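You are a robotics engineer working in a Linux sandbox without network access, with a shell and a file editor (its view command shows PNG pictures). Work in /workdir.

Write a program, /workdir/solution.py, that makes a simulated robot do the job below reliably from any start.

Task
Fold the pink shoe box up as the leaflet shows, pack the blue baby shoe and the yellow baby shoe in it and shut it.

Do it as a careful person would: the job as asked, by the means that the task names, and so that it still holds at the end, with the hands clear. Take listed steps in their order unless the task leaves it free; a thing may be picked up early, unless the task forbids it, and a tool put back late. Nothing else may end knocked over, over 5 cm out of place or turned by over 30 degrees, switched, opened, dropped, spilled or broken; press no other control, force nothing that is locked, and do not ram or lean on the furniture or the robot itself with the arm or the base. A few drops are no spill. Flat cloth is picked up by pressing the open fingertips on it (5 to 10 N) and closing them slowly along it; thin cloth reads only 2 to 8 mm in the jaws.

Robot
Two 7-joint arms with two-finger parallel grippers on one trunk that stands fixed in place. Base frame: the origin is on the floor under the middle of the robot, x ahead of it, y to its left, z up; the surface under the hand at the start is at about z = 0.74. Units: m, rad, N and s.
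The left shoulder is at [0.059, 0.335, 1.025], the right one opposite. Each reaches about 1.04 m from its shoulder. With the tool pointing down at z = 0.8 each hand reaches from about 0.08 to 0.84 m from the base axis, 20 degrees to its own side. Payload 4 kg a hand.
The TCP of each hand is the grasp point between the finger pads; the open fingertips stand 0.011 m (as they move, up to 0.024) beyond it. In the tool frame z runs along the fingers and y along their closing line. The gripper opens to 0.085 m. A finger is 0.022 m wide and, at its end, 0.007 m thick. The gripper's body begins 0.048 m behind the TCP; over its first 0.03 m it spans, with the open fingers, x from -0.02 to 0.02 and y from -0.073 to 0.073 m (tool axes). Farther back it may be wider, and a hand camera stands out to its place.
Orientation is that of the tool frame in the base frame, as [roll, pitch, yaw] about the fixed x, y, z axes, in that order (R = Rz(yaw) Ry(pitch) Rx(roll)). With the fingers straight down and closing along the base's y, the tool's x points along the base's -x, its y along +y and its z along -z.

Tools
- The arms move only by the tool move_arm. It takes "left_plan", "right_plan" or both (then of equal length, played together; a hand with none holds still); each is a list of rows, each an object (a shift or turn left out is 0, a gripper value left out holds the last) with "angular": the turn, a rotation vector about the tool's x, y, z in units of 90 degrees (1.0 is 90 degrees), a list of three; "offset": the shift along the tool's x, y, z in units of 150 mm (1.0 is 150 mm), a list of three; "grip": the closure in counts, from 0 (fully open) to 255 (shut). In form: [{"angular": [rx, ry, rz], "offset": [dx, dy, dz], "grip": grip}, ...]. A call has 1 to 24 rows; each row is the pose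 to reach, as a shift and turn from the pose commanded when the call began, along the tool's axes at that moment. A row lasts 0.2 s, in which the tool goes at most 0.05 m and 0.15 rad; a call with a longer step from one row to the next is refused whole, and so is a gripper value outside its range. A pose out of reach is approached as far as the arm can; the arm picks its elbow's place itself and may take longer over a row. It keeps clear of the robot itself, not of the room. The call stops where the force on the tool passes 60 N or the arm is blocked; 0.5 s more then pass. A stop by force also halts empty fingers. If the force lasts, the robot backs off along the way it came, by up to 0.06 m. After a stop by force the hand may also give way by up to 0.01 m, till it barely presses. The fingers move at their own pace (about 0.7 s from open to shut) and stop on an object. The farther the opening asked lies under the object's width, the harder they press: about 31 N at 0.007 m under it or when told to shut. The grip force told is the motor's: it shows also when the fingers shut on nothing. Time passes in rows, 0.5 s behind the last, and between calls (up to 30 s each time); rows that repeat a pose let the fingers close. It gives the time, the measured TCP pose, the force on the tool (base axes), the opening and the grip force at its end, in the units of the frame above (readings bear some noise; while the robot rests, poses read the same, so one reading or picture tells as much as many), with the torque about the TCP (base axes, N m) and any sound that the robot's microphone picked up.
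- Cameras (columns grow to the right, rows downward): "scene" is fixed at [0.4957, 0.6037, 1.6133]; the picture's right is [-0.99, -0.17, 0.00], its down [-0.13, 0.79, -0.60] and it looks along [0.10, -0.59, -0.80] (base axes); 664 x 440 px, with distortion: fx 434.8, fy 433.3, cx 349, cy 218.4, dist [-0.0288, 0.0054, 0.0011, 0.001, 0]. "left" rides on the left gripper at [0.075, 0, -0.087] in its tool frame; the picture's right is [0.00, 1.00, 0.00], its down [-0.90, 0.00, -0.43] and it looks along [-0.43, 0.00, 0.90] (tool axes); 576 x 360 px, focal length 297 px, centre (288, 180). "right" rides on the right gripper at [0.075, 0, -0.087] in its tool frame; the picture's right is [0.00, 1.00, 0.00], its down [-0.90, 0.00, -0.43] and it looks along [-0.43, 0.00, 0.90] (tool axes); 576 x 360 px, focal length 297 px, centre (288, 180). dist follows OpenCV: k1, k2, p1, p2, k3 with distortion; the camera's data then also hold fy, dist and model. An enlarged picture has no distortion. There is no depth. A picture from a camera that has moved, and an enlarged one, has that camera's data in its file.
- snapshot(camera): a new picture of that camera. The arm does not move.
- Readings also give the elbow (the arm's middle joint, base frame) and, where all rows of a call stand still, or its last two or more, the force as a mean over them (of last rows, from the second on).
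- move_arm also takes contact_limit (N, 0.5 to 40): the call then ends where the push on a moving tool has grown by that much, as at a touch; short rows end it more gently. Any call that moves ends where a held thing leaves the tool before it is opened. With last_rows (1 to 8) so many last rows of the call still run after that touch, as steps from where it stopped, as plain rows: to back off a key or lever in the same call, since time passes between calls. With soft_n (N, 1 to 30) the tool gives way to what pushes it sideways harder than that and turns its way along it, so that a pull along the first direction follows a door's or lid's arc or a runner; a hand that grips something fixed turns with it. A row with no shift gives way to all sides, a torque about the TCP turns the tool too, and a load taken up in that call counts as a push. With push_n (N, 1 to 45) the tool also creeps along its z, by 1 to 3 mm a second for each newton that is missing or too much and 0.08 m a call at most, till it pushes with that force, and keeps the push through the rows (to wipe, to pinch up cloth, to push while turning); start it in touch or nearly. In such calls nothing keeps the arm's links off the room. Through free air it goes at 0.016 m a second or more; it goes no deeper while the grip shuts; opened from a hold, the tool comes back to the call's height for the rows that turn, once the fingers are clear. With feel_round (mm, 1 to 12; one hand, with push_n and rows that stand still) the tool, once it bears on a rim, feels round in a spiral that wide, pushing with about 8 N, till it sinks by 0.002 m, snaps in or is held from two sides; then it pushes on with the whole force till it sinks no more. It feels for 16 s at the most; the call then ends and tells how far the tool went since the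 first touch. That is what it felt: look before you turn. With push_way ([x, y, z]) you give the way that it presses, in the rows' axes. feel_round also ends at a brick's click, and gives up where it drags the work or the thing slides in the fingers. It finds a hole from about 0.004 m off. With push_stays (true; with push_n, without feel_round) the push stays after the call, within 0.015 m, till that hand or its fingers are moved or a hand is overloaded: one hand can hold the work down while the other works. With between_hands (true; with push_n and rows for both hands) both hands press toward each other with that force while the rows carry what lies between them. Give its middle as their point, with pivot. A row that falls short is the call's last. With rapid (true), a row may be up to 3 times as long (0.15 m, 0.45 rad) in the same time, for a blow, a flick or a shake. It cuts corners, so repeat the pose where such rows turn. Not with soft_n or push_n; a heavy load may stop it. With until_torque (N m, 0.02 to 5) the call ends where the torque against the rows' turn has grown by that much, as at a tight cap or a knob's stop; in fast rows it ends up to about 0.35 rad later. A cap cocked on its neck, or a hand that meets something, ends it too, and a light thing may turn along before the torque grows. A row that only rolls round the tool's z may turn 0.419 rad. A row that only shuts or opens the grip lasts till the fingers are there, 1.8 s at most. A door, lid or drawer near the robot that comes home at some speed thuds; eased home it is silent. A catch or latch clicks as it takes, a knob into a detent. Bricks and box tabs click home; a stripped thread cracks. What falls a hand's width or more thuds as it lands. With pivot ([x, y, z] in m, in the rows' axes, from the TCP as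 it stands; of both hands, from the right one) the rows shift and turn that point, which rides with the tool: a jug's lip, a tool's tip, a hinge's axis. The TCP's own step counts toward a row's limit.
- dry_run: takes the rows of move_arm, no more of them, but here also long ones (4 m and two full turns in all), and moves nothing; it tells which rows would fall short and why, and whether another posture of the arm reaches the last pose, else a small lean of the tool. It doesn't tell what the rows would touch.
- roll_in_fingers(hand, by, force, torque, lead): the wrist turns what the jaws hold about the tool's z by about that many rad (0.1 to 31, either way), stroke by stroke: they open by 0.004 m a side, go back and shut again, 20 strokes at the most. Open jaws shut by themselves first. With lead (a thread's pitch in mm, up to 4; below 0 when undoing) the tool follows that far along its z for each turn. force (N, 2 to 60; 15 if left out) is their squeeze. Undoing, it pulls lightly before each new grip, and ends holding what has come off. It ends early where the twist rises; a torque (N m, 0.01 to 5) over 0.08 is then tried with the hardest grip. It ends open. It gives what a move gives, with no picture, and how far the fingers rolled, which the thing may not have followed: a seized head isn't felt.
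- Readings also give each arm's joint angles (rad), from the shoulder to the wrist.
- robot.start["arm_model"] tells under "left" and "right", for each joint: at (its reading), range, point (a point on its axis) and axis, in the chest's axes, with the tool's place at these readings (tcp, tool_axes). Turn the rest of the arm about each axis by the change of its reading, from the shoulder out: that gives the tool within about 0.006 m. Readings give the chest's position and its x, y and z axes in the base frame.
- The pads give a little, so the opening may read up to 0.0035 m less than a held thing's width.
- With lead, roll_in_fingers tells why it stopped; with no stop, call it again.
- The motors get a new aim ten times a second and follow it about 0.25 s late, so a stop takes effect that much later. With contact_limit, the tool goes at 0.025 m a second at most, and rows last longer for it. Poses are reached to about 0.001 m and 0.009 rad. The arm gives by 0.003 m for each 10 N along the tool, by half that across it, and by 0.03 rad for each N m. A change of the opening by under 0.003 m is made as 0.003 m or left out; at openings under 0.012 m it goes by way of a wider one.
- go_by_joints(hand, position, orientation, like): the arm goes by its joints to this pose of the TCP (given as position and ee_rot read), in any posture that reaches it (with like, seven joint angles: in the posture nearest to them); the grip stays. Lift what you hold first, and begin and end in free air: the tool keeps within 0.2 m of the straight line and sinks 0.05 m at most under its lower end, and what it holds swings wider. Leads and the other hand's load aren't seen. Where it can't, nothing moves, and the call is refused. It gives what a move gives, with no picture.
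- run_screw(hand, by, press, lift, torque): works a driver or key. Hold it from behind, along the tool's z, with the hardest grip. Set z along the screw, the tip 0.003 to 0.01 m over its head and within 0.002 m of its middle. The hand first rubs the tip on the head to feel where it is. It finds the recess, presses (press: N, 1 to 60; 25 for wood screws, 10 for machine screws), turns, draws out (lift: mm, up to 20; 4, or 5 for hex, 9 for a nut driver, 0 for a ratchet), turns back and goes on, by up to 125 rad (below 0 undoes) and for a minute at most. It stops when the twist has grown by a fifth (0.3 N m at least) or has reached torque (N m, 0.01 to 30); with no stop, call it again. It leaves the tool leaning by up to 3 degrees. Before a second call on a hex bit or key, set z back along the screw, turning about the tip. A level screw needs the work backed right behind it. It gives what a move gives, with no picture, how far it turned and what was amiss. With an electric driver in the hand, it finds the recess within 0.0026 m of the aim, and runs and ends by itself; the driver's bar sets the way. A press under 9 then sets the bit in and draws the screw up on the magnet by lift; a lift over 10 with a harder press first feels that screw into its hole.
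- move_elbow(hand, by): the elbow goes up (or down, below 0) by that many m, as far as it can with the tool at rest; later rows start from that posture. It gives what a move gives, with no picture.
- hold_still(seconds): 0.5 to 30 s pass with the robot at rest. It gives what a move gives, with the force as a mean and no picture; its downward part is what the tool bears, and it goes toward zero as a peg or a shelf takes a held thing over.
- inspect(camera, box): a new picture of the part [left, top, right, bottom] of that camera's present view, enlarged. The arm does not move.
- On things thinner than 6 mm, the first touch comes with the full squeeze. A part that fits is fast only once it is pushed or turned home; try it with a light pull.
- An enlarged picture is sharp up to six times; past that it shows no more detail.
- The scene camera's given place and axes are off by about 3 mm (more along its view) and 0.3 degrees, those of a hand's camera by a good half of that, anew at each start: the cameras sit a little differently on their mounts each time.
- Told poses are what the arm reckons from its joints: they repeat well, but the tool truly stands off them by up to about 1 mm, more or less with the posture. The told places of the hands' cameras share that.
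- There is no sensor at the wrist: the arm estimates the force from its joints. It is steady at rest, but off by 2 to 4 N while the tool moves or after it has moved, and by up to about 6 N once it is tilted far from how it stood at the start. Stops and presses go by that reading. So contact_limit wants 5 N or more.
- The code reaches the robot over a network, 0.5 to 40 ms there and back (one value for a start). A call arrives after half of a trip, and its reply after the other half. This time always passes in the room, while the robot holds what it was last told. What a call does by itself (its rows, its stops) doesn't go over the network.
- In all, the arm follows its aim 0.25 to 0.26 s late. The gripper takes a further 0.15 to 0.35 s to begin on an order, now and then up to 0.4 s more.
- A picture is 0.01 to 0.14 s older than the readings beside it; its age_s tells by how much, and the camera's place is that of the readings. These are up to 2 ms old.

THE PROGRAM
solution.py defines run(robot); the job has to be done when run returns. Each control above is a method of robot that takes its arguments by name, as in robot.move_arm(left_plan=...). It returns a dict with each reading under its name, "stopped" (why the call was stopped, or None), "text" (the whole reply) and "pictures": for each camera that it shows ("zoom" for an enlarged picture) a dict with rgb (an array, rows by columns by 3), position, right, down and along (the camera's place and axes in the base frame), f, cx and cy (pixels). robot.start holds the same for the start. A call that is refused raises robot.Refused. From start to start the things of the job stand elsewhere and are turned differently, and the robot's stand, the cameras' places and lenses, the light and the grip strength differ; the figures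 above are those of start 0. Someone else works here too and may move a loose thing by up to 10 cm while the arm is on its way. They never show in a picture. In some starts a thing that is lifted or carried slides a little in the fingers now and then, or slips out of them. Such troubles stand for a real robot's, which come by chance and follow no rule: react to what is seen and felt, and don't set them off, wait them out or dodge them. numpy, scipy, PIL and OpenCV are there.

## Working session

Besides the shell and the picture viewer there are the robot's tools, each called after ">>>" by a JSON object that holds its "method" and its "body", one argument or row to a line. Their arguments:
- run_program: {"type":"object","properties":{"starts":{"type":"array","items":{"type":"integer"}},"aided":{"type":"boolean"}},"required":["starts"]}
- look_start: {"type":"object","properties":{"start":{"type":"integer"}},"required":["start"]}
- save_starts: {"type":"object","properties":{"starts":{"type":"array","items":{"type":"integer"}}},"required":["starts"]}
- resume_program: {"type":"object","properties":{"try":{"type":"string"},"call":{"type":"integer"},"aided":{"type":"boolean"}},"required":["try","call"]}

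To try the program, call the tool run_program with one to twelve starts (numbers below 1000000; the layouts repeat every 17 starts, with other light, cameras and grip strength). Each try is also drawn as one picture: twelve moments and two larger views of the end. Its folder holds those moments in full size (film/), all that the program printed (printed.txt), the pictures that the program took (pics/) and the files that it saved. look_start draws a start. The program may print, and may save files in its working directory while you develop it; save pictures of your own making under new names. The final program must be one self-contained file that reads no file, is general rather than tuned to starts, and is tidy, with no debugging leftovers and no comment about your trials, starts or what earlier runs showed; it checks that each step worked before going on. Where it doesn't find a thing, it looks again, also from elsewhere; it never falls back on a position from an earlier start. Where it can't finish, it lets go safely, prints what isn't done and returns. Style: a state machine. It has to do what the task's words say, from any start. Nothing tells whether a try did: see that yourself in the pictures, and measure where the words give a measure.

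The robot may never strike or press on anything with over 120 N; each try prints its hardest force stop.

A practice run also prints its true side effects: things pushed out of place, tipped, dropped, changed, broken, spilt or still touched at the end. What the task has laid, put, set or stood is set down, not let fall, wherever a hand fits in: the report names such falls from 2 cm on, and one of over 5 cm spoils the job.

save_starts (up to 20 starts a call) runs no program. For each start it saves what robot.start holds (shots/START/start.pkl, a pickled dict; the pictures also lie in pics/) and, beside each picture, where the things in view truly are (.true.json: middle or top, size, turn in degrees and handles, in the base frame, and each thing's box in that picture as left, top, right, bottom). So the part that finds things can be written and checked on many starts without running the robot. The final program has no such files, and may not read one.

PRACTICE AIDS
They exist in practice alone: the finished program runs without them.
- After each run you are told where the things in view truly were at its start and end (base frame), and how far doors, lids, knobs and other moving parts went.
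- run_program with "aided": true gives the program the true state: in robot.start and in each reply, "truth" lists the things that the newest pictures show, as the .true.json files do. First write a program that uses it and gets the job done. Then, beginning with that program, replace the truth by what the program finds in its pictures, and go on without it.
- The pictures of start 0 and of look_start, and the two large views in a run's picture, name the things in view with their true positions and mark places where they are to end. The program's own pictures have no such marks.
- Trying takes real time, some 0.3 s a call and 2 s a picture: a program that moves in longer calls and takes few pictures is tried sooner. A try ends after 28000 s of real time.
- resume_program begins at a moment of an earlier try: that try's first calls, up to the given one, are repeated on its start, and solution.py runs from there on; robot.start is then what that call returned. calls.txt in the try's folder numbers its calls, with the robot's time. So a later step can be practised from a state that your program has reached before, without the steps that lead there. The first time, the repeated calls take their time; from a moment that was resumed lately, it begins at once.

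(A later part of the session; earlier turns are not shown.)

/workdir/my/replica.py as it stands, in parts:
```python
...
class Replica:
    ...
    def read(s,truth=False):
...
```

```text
truly, at the start (base frame, m): pink shoe box middle [0.441, 0.015, 0.741], turned -98.0 degrees; blue baby shoe middle [0.403, 0.27, 0.755], turned -162.0 degrees; pink shoe box inside top [0.442, 0.015, 0.743], turned -98.0 degrees; yellow baby shoe middle [0.401, -0.229, 0.755], turned 150.0 degrees; pink shoe box right back ear middle [0.522, -0.121, 0.741], turned to 0.0 degrees (shut 90.0, open 0.0); pink shoe box right lid wing middle [0.622, -0.124, 0.741], turned to 0.0 degrees (shut 90.0, open 0.0); pink shoe box right side middle [0.423, -0.107, 0.741], turned to 0.0 degrees (shut 90.0, open 0.0); pink shoe box back wall middle [0.54, 0.001, 0.741], turned to -0.0 degrees (shut 90.0, open 0.0); pink shoe box left side middle [0.458, 0.137, 0.741], turned to 0.0 degrees (shut 90.0, open 0.0); pink shoe box left back ear middle [0.557, 0.123, 0.741], turned to 0.0 degrees (shut 90.0, open 0.0); pink shoe box lid middle [0.635, -0.013, 0.741], turned to 0.0 degrees (shut 90.0, open 0.0); pink shoe box left front ear middle [0.359, 0.151, 0.741], turned to -0.0 degrees (shut 90.0, open 0.0); pink shoe box right front ear middle [0.324, -0.092, 0.741], turned to -0.0 degrees (shut 90.0, open 0.0); pink shoe box left lid wing middle [0.654, 0.098, 0.741], turned to 0.0 degrees (shut 90.0, open 0.0); pink shoe box lid flap middle [0.725, -0.026, 0.741], turned to 0.0 degrees (shut 90.0, open 0.0); pink shoe box front wall middle [0.341, 0.03, 0.741], turned to -0.0 degrees (shut 90.0, open 0.0)
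truly, at the end (base frame, m): pink shoe box middle [0.396, 0.015, 0.741], turned -88.0 degrees; pink shoe box inside top [0.398, 0.016, 0.743], turned -88.0 degrees; pink shoe box right lid wing middle [0.404, -0.075, 0.771], turned to 93.8 degrees (shut 90.0, open 0.0); pink shoe box left lid wing middle [0.398, 0.106, 0.771], turned to 94.6 degrees (shut 90.0, open 0.0); pink shoe box right side middle [0.4, -0.081, 0.768], turned to 89.7 degrees (shut 90.0, open 0.0); pink shoe box left side middle [0.393, 0.112, 0.768], turned to 89.8 degrees (shut 90.0, open 0.0); pink shoe box lid middle [0.403, 0.016, 0.791], turned to 94.9 degrees (shut 90.0, open 0.0); pink shoe box wall top middle [0.325, 0.013, 0.794], turned to 90.8 degrees (shut 90.0, open 0.0); pink shoe box back wall middle [0.472, 0.018, 0.768], turned to 87.8 degrees (shut 90.0, open 0.0); pink shoe box inner wall middle [0.329, 0.013, 0.768], turned to 88.5 degrees (shut 90.0, open 0.0); pink shoe box lid flap middle [0.334, 0.013, 0.766], turned to 84.8 degrees (shut 90.0, open 0.0); pink shoe box front wall middle [0.322, 0.013, 0.768], turned to 89.5 degrees (shut 90.0, open 0.0)
truly, parts that move: pink shoe box right back ear turns from 90 (shut) to 0 (open) degrees: 0 at the start, -27.9 to 147.7 on the way, 89.5 at the end; pink shoe box right lid wing turns from 90 (shut) to 0 (open) degrees: 0 at the start, 0 to 161 on the way, 93.8 at the end; pink shoe box right side turns from 90 (shut) to 0 (open) degrees: 0 at the start, 0 to 146.8 on the way, 89.7 at the end; pink shoe box back wall turns from 90 (shut) to 0 (open) degrees: -0 at the start, -0.1 to 90.5 on the way, 87.8 at the end; pink shoe box left side turns from 90 (shut) to 0 (open) degrees: 0 at the start, 0 to 148.6 on the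 way, 89.8 at the end; pink shoe box left back ear turns from 90 (shut) to 0 (open) degrees: 0 at the start, -35.3 to 146.1 on the way, 89.5 at the end; pink shoe box lid turns from 90 (shut) to 0 (open) degrees: 0 at the start, -0.2 to 95 on the way, 94.9 at the end; pink shoe box left front ear turns from 90 (shut) to 0 (open) degrees: -0 at the start, -35.4 to 143.7 on the way, 89.6 at the end
The box is folded, packed and shut.

start 101: the program ran to its end; ended at 481 s after 255 calls; force stops 0; side effects: none; picture: runs/075_start101/film.png
truly, at the start (base frame, m): pink shoe box middle [0.472, -0.105, 0.741], turned -99.0 degrees; blue baby shoe middle [0.488, 0.204, 0.755], turned -56.0 degrees; pink shoe box inside top [0.473, -0.105, 0.743], turned -99.0 degrees; yellow baby shoe middle [0.434, -0.357, 0.755], turned 86.0 degrees; pink shoe box right back ear middle [0.552, -0.241, 0.741], turned to 0.0 degrees (shut 90.0, open 0.0); pink shoe box right side middle [0.453, -0.227, 0.741], turned to 0.0 degrees (shut 90.0, open 0.0); pink shoe box right lid wing middle [0.652, -0.245, 0.741], turned to 0.0 degrees (shut 90.0, open 0.0); pink shoe box right front ear middle [0.354, -0.211, 0.741], turned to -0.0 degrees (shut 90.0, open 0.0); pink shoe box back wall middle [0.571, -0.12, 0.741], turned to -0.0 degrees (shut 90.0, open 0.0); pink shoe box left side middle [0.49, 0.017, 0.741], turned to 0.0 degrees (shut 90.0, open 0.0); pink shoe box left back ear middle [0.589, 0.002, 0.741], turned to 0.0 degrees (shut 90.0, open 0.0); pink shoe box lid middle [0.666, -0.134, 0.741], turned to 0.0 degrees (shut 90.0, open 0.0); pink shoe box left front ear middle [0.391, 0.032, 0.741], turned to -0.0 degrees (shut 90.0, open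 0.0); pink shoe box left lid wing middle [0.686, -0.024, 0.741], turned to 0.0 degrees (shut 90.0, open 0.0); pink shoe box front wall middle [0.372, -0.09, 0.741], turned to -0.0 degrees (shut 90.0, open 0.0); pink shoe box lid flap middle [0.756, -0.148, 0.741], turned to 0.0 degrees (shut 90.0, open 0.0)
truly, at the end (base frame, m): pink shoe box middle [0.391, -0.025, 0.741], turned -94.0 degrees; pink shoe box inside top [0.393, -0.026, 0.743], turned -94.0 degrees; pink shoe box left lid wing middle [0.403, 0.065, 0.771], turned to 93.9 degrees (shut 90.0, open 0.0); pink shoe box right lid wing middle [0.389, -0.116, 0.771], turned to 94.4 degrees (shut 90.0, open 0.0); pink shoe box left side middle [0.398, 0.071, 0.768], turned to 89.8 degrees (shut 90.0, open 0.0); pink shoe box right side middle [0.383, -0.122, 0.768], turned to 89.9 degrees (shut 90.0, open 0.0); pink shoe box lid middle [0.398, -0.026, 0.791], turned to 94.9 degrees (shut 90.0, open 0.0); pink shoe box wall top middle [0.32, -0.02, 0.794], turned to 93.5 degrees (shut 90.0, open 0.0); pink shoe box back wall middle [0.466, -0.031, 0.768], turned to 87.8 degrees (shut 90.0, open 0.0); pink shoe box inner wall middle [0.324, -0.02, 0.768], turned to 85.7 degrees (shut 90.0, open 0.0); pink shoe box lid flap middle [0.328, -0.021, 0.766], turned to 84.8 degrees (shut 90.0, open 0.0); pink shoe box front wall middle [0.317, -0.02, 0.768], turned to 89.5 degrees (shut 90.0, open 0.0)
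truly, parts that move: pink shoe box right back ear turns from 90 (shut) to 0 (open) degrees: 0 at the start, -27.9 to 147.4 on the way, 89.5 at the end; pink shoe box right side turns from 90 (shut) to 0 (open) degrees: 0 at the start, 0 to 146.7 on the way, 89.9 at the end; pink shoe box right lid wing turns from 90 (shut) to 0 (open) degrees: 0 at the start, 0 to 161.9 on the way, 94.4 at the end; pink shoe box right front ear turns from 90 (shut) to 0 (open) degrees: -0 at the start, -27.9 to 144.3 on the way, 89.6 at the end; pink shoe box back wall turns from 90 (shut) to 0 (open) degrees: -0 at the start, -0.2 to 90.5 on the way, 87.8 at the end; pink shoe box left side turns from 90 (shut) to 0 (open) degrees: 0 at the start, 0 to 146.9 on the way, 89.8 at the end; pink shoe box left back ear turns from 90 (shut) to 0 (open) degrees: 0 at the start, -27.9 to 146.7 on the way, 89.5 at the end; pink shoe box lid turns from 90 (shut) to 0 (open) degrees: 0 at the start, -0.2 to 95 on the way, 94.9 at the end
The box is folded, packed and shut.

start 102: the program ran to its end; ended at 460 s after 244 calls; force stops 0; side effects: none; picture: runs/075_start102/film.png
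truly, at the start (base frame, m): pink shoe box middle [0.545, -0.054, 0.741], turned -51.0 degrees; blue baby shoe middle [0.525, 0.328, 0.755], turned 90.0 degrees; pink shoe box inside top [0.546, -0.053, 0.743], turned -51.0 degrees; yellow baby shoe middle [0.461, -0.306, 0.755], turned 69.0 degrees; pink shoe box right front ear middle [0.544, -0.213, 0.741], turned to -0.0 degrees (shut 90.0, open 0.0); pink shoe box wall top middle [0.443, -0.136, 0.741], turned to -0.0 degrees (shut 90.0, open 0.0); pink shoe box inner wall middle [0.42, -0.154, 0.741], turned to 0.0 degrees (shut 90.0, open 0.0); pink shoe box front wall middle [0.466, -0.117, 0.741], turned to -0.0 degrees (shut 90.0, open 0.0); pink shoe box left back ear middle [0.546, 0.105, 0.741], turned to 0.0 degrees (shut 90.0, open 0.0); pink shoe box right side middle [0.622, -0.15, 0.741], turned to 0.0 degrees (shut 90.0, open 0.0); pink shoe box left lid wing middle [0.631, 0.158, 0.741], turned to 0.0 degrees (shut 90.0, open 0.0); pink shoe box left side middle [0.468, 0.042, 0.741], turned to 0.0 degrees (shut 90.0, open 0.0); pink shoe box left front ear middle [0.39, -0.02, 0.741], turned to -0.0 degrees (shut 90.0, open 0.0); pink shoe box right back ear middle [0.7, -0.088, 0.741], turned to 0.0 degrees (shut 90.0, open 0.0); pink shoe box back wall middle [0.624, 0.009, 0.741], turned to -0.0 degrees (shut 90.0, open 0.0); pink shoe box lid middle [0.698, 0.069, 0.741], turned to 0.0 degrees (shut 90.0, open 0.0)
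truly, at the end (base frame, m): pink shoe box middle [0.396, 0.002, 0.741], turned -88.0 degrees; pink shoe box inside top [0.397, 0.002, 0.743], turned -88.0 degrees; pink shoe box right lid wing middle [0.404, -0.088, 0.771], turned to 94.2 degrees (shut 90.0, open 0.0); pink shoe box left lid wing middle [0.397, 0.093, 0.771], turned to 94.0 degrees (shut 90.0, open 0.0); pink shoe box right side middle [0.4, -0.095, 0.768], turned to 90.0 degrees (shut 90.0, open 0.0); pink shoe box left side middle [0.392, 0.098, 0.768], turned to 89.8 degrees (shut 90.0, open 0.0); pink shoe box lid middle [0.403, 0.002, 0.791], turned to 94.9 degrees (shut 90.0, open 0.0); pink shoe box wall top middle [0.325, -0.001, 0.794], turned to 90.7 degrees (shut 90.0, open 0.0); pink shoe box back wall middle [0.471, 0.005, 0.768], turned to 87.8 degrees (shut 90.0, open 0.0); pink shoe box inner wall middle [0.328, -0.001, 0.768], turned to 88.6 degrees (shut 90.0, open 0.0); pink shoe box lid flap middle [0.333, -0.001, 0.766], turned to 84.8 degrees (shut 90.0, open 0.0); pink shoe box front wall middle [0.321, -0.001, 0.768], turned to 89.5 degrees (shut 90.0, open 0.0)
truly, parts that move: pink shoe box right front ear turns from 90 (shut) to 0 (open) degrees: -0 at the start, -29.8 to 144.8 on the way, 89.6 at the end; pink shoe box wall top turns from 90 (shut) to 0 (open) degrees: -0 at the start, -0.5 to 91 on the way, 90.7 at the end; pink shoe box inner wall turns from 90 (shut) to 0 (open) degrees: 0 at the start, -1.4 to 110 on the way, 88.6 at the end; pink shoe box front wall turns from 90 (shut) to 0 (open) degrees: -0 at the start, -0.1 to 90.5 on the way, 89.5 at the end; pink shoe box left back ear turns from 90 (shut) to 0 (open) degrees: 0 at the start, -28.2 to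 147 on the way, 89.5 at the end; pink shoe box right side turns from 90 (shut) to 0 (open) degrees: 0 at the start, 0 to 147.4 on the way, 90 at the end; pink shoe box left lid wing turns from 90 (shut) to 0 (open) degrees: 0 at the start, 0 to 161.3 on the way, 94 at the end; pink shoe box left side turns from 90 (shut) to 0 (open) degrees: 0 at the start, 0 to 147 on the way, 89.8 at the end
The box is folded, packed and shut.

start 103: the program ran to its end; ended at 468 s after 244 calls; force stops 0; side effects: none; picture: runs/075_start103/film.png
truly, at the start (base frame, m): pink shoe box middle [0.518, 0.039, 0.741], turned -114.0 degrees; blue baby shoe middle [0.496, 0.306, 0.755], turned 29.0 degrees; pink shoe box inside top [0.52, 0.038, 0.743], turned -114.0 degrees; yellow baby shoe middle [0.509, -0.271, 0.755], turned 53.0 degrees; pink shoe box left front ear middle [0.478, 0.192, 0.741], turned to -0.0 degrees (shut 90.0, open 0.0); pink shoe box left side middle [0.569, 0.151, 0.741], turned to 0.0 degrees (shut 90.0, open 0.0); pink shoe box front wall middle [0.426, 0.08, 0.741], turned to -0.0 degrees (shut 90.0, open 0.0); pink shoe box wall top middle [0.399, 0.093, 0.741], turned to -0.0 degrees (shut 90.0, open 0.0); pink shoe box right back ear middle [0.559, -0.115, 0.741], turned to 0.0 degrees (shut 90.0, open 0.0); pink shoe box inner wall middle [0.373, 0.105, 0.741], turned to -0.0 degrees (shut 90.0, open 0.0); pink shoe box right side middle [0.467, -0.073, 0.741], turned to 0.0 degrees (shut 90.0, open 0.0); pink shoe box left back ear middle [0.66, 0.11, 0.741], turned to 0.0 degrees (shut 90.0, open 0.0); pink shoe box right lid wing middle [0.654, -0.146, 0.741], turned to 0.0 degrees (shut 90.0, open 0.0);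 pink shoe box back wall middle [0.61, -0.003, 0.741], turned to -0.0 degrees (shut 90.0, open 0.0); pink shoe box right front ear middle [0.376, -0.032, 0.741], turned to -0.0 degrees (shut 90.0, open 0.0); pink shoe box lid middle [0.697, -0.042, 0.741], turned to 0.0 degrees (shut 90.0, open 0.0)
truly, at the end (base frame, m): pink shoe box middle [0.393, 0.002, 0.741], turned -88.0 degrees; pink shoe box inside top [0.395, 0.002, 0.743], turned -88.0 degrees; pink shoe box right lid wing middle [0.4, -0.088, 0.771], turned to 95.1 degrees (shut 90.0, open 0.0); pink shoe box left lid wing middle [0.396, 0.092, 0.771], turned to 93.7 degrees (shut 90.0, open 0.0); pink shoe box right side middle [0.396, -0.095, 0.768], turned to 90.1 degrees (shut 90.0, open 0.0); pink shoe box left side middle [0.391, 0.098, 0.768], turned to 89.7 degrees (shut 90.0, open 0.0); pink shoe box lid middle [0.4, 0.002, 0.791], turned to 94.9 degrees (shut 90.0, open 0.0); pink shoe box wall top middle [0.322, 0.0, 0.794], turned to 92.1 degrees (shut 90.0, open 0.0); pink shoe box back wall middle [0.468, 0.004, 0.768], turned to 87.8 degrees (shut 90.0, open 0.0); pink shoe box inner wall middle [0.326, 0.0, 0.768], turned to 87.1 degrees (shut 90.0, open 0.0); pink shoe box lid flap middle [0.33, 0.0, 0.766], turned to 84.8 degrees (shut 90.0, open 0.0); pink shoe box front wall middle [0.319, 0.0, 0.768], turned to 89.5 degrees (shut 90.0, open 0.0)
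truly, parts that move: pink shoe box left front ear turns from 90 (shut) to 0 (open) degrees: -0 at the start, -29.9 to 144.3 on the way, 89.6 at the end; pink shoe box left side turns from 90 (shut) to 0 (open) degrees: 0 at the start, 0 to 147.4 on the way, 89.7 at the end; pink shoe box front wall turns from 90 (shut) to 0 (open) degrees: -0 at the start, -0.1 to 90.5 on the way, 89.5 at the end; pink shoe box wall top turns from 90 (shut) to 0 (open) degrees: -0 at the start, -1.2 to 92.5 on the way, 92.1 at the end; pink shoe box right back ear turns from 90 (shut) to 0 (open) degrees: 0 at the start, -30.8 to 146.4 on the way, 89.5 at the end; pink shoe box inner wall turns from 90 (shut) to 0 (open) degrees: -0 at the start, -1.2 to 109.1 on the way, 87.1 at the end; pink shoe box right side turns from 90 (shut) to 0 (open) degrees: 0 at the start, 0 to 147.6 on the way, 90.1 at the end; pink shoe box left back ear turns from 90 (shut) to 0 (open) degrees: 0 at the start, -29.9 to 147.3 on the way, 89.5 at the end
The box is folded, packed and shut.

start 104: the program ran to its end; ended at 500 s after 270 calls; force stops 0; side effects: none; picture: runs/075_start104/film.png
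truly, at the start (base frame, m): pink shoe box middle [0.393, -0.05, 0.741], turned -82.0 degrees; blue baby shoe middle [0.386, 0.227, 0.755], turned 92.0 degrees; pink shoe box inside top [0.395, -0.049, 0.743], turned -82.0 degrees; yellow baby shoe middle [0.396, -0.303, 0.755], turned 90.0 degrees; pink shoe box left back ear middle [0.474, 0.087, 0.741], turned to 0.0 degrees (shut 90.0, open 0.0); pink shoe box left side middle [0.375, 0.072, 0.741], turned to 0.0 degrees (shut 90.0, open 0.0); pink shoe box left lid wing middle [0.574, 0.09, 0.741], turned to 0.0 degrees (shut 90.0, open 0.0); pink shoe box back wall middle [0.493, -0.035, 0.741], turned to -0.0 degrees (shut 90.0, open 0.0); pink shoe box right side middle [0.411, -0.171, 0.741], turned to 0.0 degrees (shut 90.0, open 0.0); pink shoe box right back ear middle [0.51, -0.157, 0.741], turned to 0.0 degrees (shut 90.0, open 0.0); pink shoe box left front ear middle [0.276, 0.058, 0.741], turned to -0.0 degrees (shut 90.0, open 0.0); pink shoe box lid middle [0.587, -0.021, 0.741], turned to 0.0 degrees (shut 90.0, open 0.0); pink shoe box right front ear middle [0.312, -0.186, 0.741], turned to -0.0 degrees (shut 90.0, open 0.0); pink shoe box front wall middle [0.293, -0.064, 0.741], turned to -0.0 degrees (shut 90.0, open 0.0); pink shoe box right lid wing middle [0.607, -0.132, 0.741], turned to 0.0 degrees (shut 90.0, open 0.0); pink shoe box wall top middle [0.264, -0.069, 0.741], turned to -0.0 degrees (shut 90.0, open 0.0)
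truly, at the end (base frame, m): pink shoe box middle [0.385, -0.022, 0.741], turned -93.0 degrees; pink shoe box inside top [0.387, -0.022, 0.743], turned -93.0 degrees; pink shoe box left lid wing middle [0.395, 0.068, 0.771], turned to 93.8 degrees (shut 90.0, open 0.0); pink shoe box right lid wing middle [0.386, -0.112, 0.771], turned to 94.8 degrees (shut 90.0, open 0.0); pink shoe box left side middle [0.39, 0.075, 0.768], turned to 89.7 degrees (shut 90.0, open 0.0); pink shoe box right side middle [0.38, -0.118, 0.768], turned to 89.9 degrees (shut 90.0, open 0.0); pink shoe box lid middle [0.392, -0.022, 0.791], turned to 94.9 degrees (shut 90.0, open 0.0); pink shoe box wall top middle [0.314, -0.018, 0.795], turned to 89.1 degrees (shut 90.0, open 0.0); pink shoe box back wall middle [0.46, -0.026, 0.768], turned to 87.8 degrees (shut 90.0, open 0.0); pink shoe box inner wall middle [0.318, -0.018, 0.769], turned to 90.1 degrees (shut 90.0, open 0.0); pink shoe box lid flap middle [0.323, -0.019, 0.766], turned to 84.8 degrees (shut 90.0, open 0.0); pink shoe box front wall middle [0.311, -0.018, 0.768], turned to 89.5 degrees (shut 90.0, open 0.0); duster middle [0.514, 0.455, 0.759], its own corners [[0.583, 0.5, 0.741], [0.562, 0.426, 0.758], [0.424, 0.404, 0.741], [0.427, 0.487, 0.751]], 24% lying open
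truly, parts that move: pink shoe box left back ear turns from 90 (shut) to 0 (open) degrees: 0 at the start, -27.9 to 150.4 on the way, 89.5 at the end; pink shoe box left side turns from 90 (shut) to 0 (open) degrees: 0 at the start, 0 to 146.8 on the way, 89.7 at the end; pink shoe box left lid wing turns from 90 (shut) to 0 (open) degrees: 0 at the start, 0 to 161.3 on the way, 93.8 at the end; pink shoe box back wall turns from 90 (shut) to 0 (open) degrees: -0 at the start, -0.1 to 90.5 on the way, 87.8 at the end; pink shoe box right side turns from 90 (shut) to 0 (open) degrees: 0 at the start, 0 to 146.8 on the way, 89.9 at the end; pink shoe box right back ear turns from 90 (shut) to 0 (open) degrees: 0 at the start, -27.9 to 145.8 on the way, 89.5 at the end; pink shoe box left front ear turns from 90 (shut) to 0 (open) degrees: -0 at the start, -27.9 to 145 on the way, 89.6 at the end; pink shoe box lid turns from 90 (shut) to 0 (open) degrees: 0 at the start, -0.3 to 95 on the way, 94.9 at the end
The box is folded, packed and shut.

start 105: the program ran to its end; ended at 495 s after 258 calls; force stops 0; side effects: none; picture: runs/075_start105/film.png
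truly, at the start (base frame, m): pink shoe box middle [0.53, -0.022, 0.741], turned -125.0 degrees; blue baby shoe middle [0.479, 0.315, 0.755], turned -103.0 degrees; pink shoe box inside top [0.531, -0.023, 0.743], turned -125.0 degrees; yellow baby shoe middle [0.479, -0.325, 0.755], turned 159.0 degrees; pink shoe box left front ear middle [0.519, 0.136, 0.741], turned to -0.0 degrees (shut 90.0, open 0.0); pink shoe box right lid wing middle [0.627, -0.229, 0.741], turned to 0.0 degrees (shut 90.0, open 0.0); pink shoe box right back ear middle [0.54, -0.18, 0.741], turned to 0.0 degrees (shut 90.0, open 0.0); pink shoe box left side middle [0.601, 0.078, 0.741], turned to 0.0 degrees (shut 90.0, open 0.0); pink shoe box front wall middle [0.447, 0.036, 0.741], turned to -0.0 degrees (shut 90.0, open 0.0); pink shoe box wall top middle [0.423, 0.053, 0.741], turned to -0.0 degrees (shut 90.0, open 0.0); pink shoe box inner wall middle [0.399, 0.07, 0.741], turned to -0.0 degrees (shut 90.0, open 0.0); pink shoe box right side middle [0.458, -0.123, 0.741], turned to 0.0 degrees (shut 90.0, open 0.0); pink shoe box lid middle [0.69, -0.136, 0.741], turned to 0.0 degrees (shut 90.0, open 0.0); pink shoe box back wall middle [0.612, -0.081, 0.741], turned to -0.0 degrees (shut 90.0, open 0.0); pink shoe box left back ear middle [0.682, 0.02, 0.741], turned to 0.0 degrees (shut 90.0, open 0.0); pink shoe box lid flap middle [0.764, -0.188, 0.741], turned to 0.0 degrees (shut 90.0, open 0.0)
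truly, at the end (base frame, m): pink shoe box middle [0.398, 0.0, 0.741], turned -89.0 degrees; pink shoe box inside top [0.4, 0.0, 0.743], turned -89.0 degrees; pink shoe box right lid wing middle [0.404, -0.09, 0.771], turned to 95.0 degrees (shut 90.0, open 0.0); pink shoe box left lid wing middle [0.401, 0.091, 0.771], turned to 93.1 degrees (shut 90.0, open 0.0); pink shoe box right side middle [0.4, -0.096, 0.768], turned to 90.0 degrees (shut 90.0, open 0.0); pink shoe box left side middle [0.396, 0.097, 0.768], turned to 89.8 degrees (shut 90.0, open 0.0); pink shoe box lid middle [0.405, 0.001, 0.791], turned to 94.9 degrees (shut 90.0, open 0.0); pink shoe box wall top middle [0.327, -0.001, 0.794], turned to 91.5 degrees (shut 90.0, open 0.0); pink shoe box back wall middle [0.473, 0.002, 0.768], turned to 87.8 degrees (shut 90.0, open 0.0); pink shoe box inner wall middle [0.331, -0.001, 0.768], turned to 87.7 degrees (shut 90.0, open 0.0); pink shoe box lid flap middle [0.335, -0.001, 0.766], turned to 84.8 degrees (shut 90.0, open 0.0); pink shoe box front wall middle [0.324, -0.001, 0.768], turned to 89.5 degrees (shut 90.0, open 0.0)
truly, parts that move: pink shoe box left front ear turns from 90 (shut) to 0 (open) degrees: -0 at the start, -27.9 to 146.1 on the way, 89.6 at the end; pink shoe box right lid wing turns from 90 (shut) to 0 (open) degrees: 0 at the start, 0 to 162.8 on the way, 95 at the end; pink shoe box right back ear turns from 90 (shut) to 0 (open) degrees: 0 at the start, -30.4 to 146.4 on the way, 89.5 at the end; pink shoe box left side turns from 90 (shut) to 0 (open) degrees: 0 at the start, 0 to 146.9 on the way, 89.8 at the end; pink shoe box front wall turns from 90 (shut) to 0 (open) degrees: -0 at the start, -0.1 to 90.5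 on the way, 89.5 at the end; pink shoe box wall top turns from 90 (shut) to 0 (open) degrees: -0 at the start, -1.6 to 95.2 on the way, 91.5 at the end; pink shoe box inner wall turns from 90 (shut) to 0 (open) degrees: -0 at the start, -1.2 to 109.1 on the way, 87.7 at the end; pink shoe box right side turns from 90 (shut) to 0 (open) degrees: 0 at the start, 0 to 147.5 on the way, 90 at the end
The box is folded, packed and shut.
```

```bash
cd /workdir; cat my/prelid.py; python3 my/prelid.py 075; for s in 94 98 99 101 104 105; do echo $s $(grep -c snapshot runs/075_start$s/calls.txt) ; done; head -5 runs/075_start104/calls.txt | cut -c1-200
```

```text
import cv2,numpy as np,glob,sys
runs=sorted(sum([glob.glob(f'/workdir/runs/{p}*') for p in sys.argv[1:]],[]))
ims=[]
for r in runs:
    fs=sorted(glob.glob(r+'/pics/*.png'))
    for f in (fs[-6],fs[-1]):
        im=cv2.resize(cv2.imread(f),(384,240),interpolation=cv2.INTER_AREA); cv2.putText(im,r.split('/')[-1]+' '+f.split('/')[-1][:3],(5,232),0,0.5,(0,255,255),1); ims.append(im)
while len(ims)%4: ims.append(np.zeros_like(ims[0]))
cv2.imwrite('/workdir/my/t.png',np.vstack([np.hstack(ims[i:i+4]) for i in range(0,len(ims),4)]))
94 61
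98 64
99 64
101 64
104 67
105 65
1 1.4 s move_arm
2 2.7 s go_by_joints
3 4.9 s go_by_joints
4 5.0 s snapshot
5 5.0 s snapshot
```

View /workdir/my/t.png

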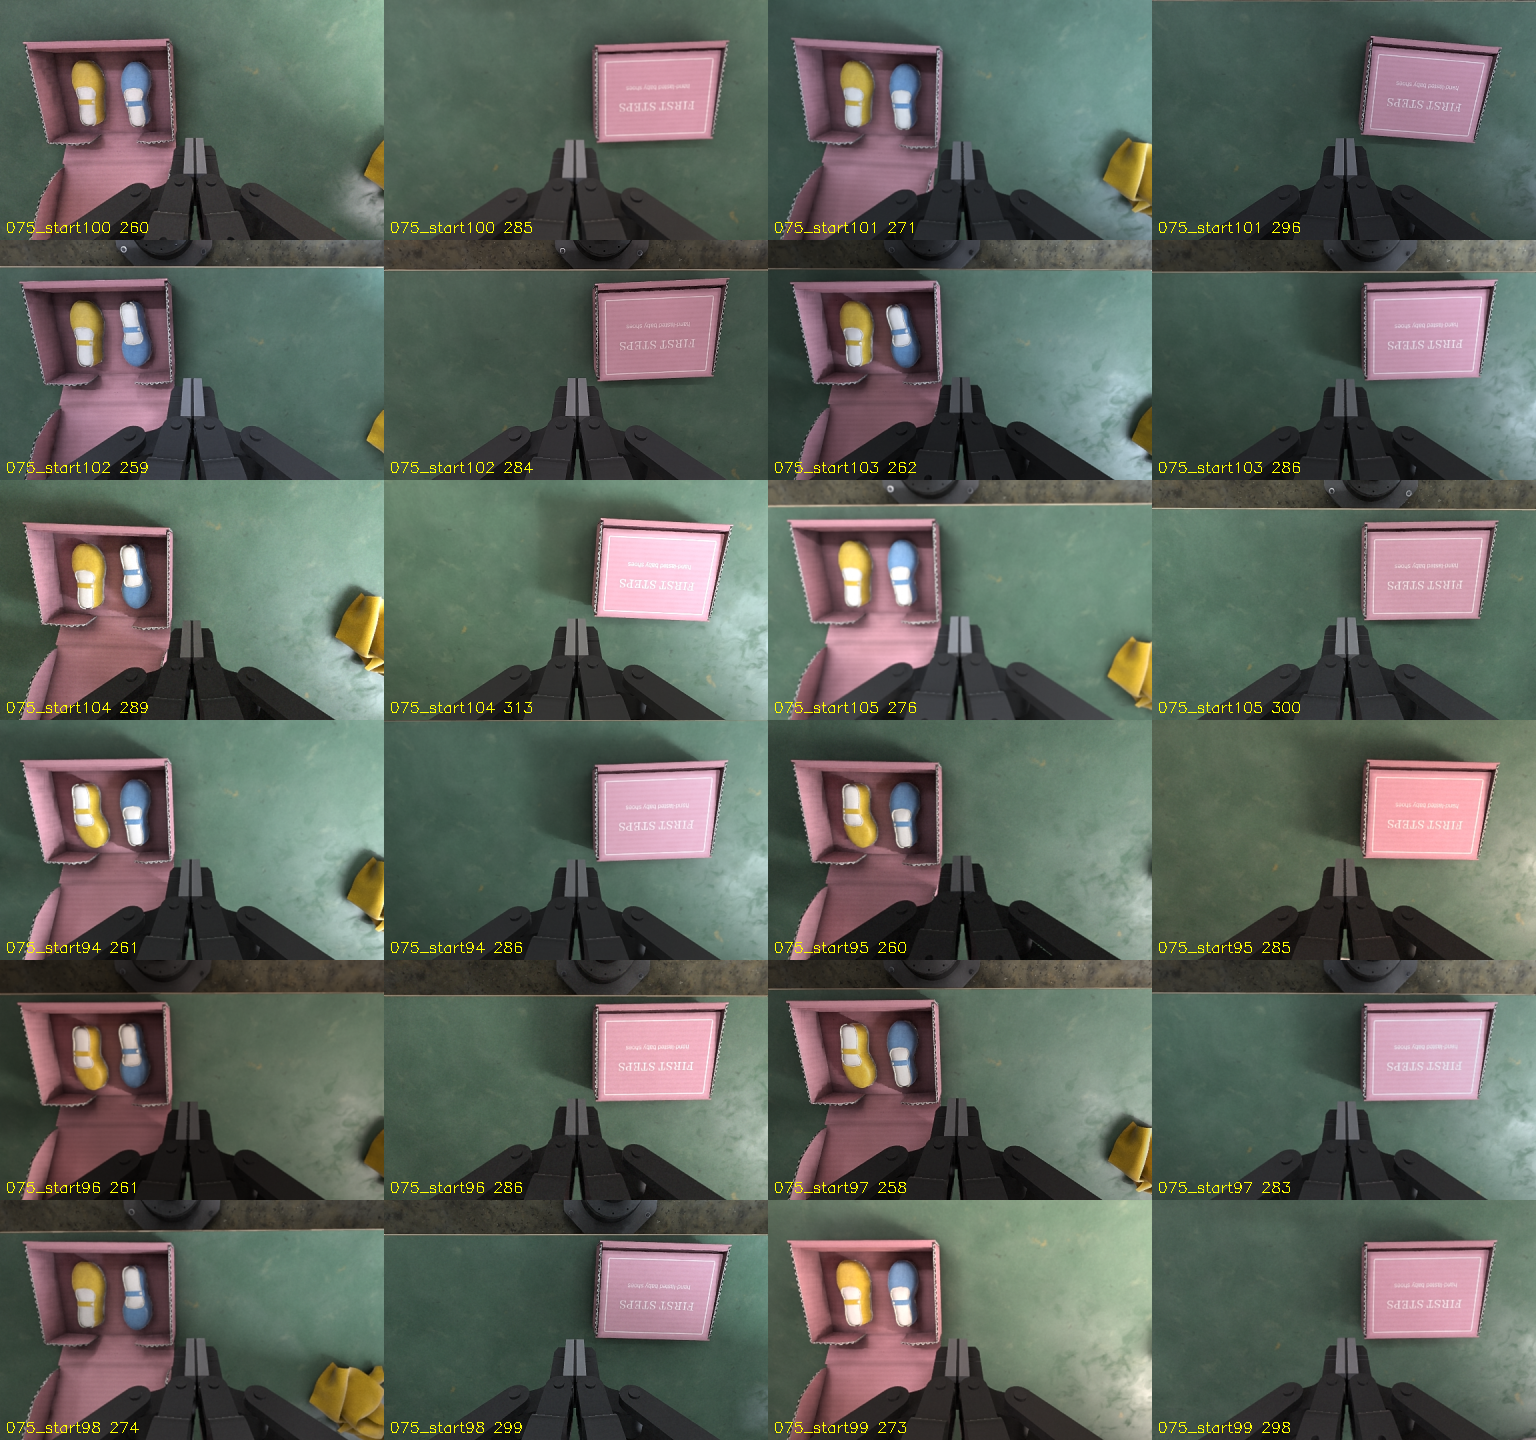

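```bash
cd /workdir; md5sum solution.py; python3 - <<'P'
import ast,re,collections
s=open('solution.py').read(); t=ast.parse(s)
defs=[n.name for n in ast.walk(t) if isinstance(n,(ast.FunctionDef,ast.ClassDef))]
for n in t.body:
    if isinstance(n,ast.Assign):
        defs+=[x.id for tg in n.targets for x in ast.walk(tg) if isinstance(x,ast.Name)]
    if isinstance(n,(ast.Import,ast.ImportFrom)): defs+=[a.asname or a.name for a in n.names]
print('used once:',[d for d in set(defs) if len(re.findall(r'\b'+d+r'\b',s))<2])
print([l.strip() for l in s.split('\n') if re.search(r'\bopen\(|pickle|truth|imread|imwrite|print\(',l)])
P
```

```text
94d39d5e0142cdadbb9f1505d2c9e35e  solution.py
used once: ['do_wing', 'do_calibrate', 'do_find', 'do_shoe', 'do_lid', 'do_ears', 'do_square', 'do_flap', 'do_side', 'do_stand', 'do_back', 'do_clear', 'do_front']
["print(f'{state}: {trouble}')", 'print(f\'Gave up at "{state}". Not done:\', \', \'.join(step for step in WORK if not self.is_done(step)))', "print('The box is folded, packed and shut.')", "print(f'letting go: {trouble}')"]
```

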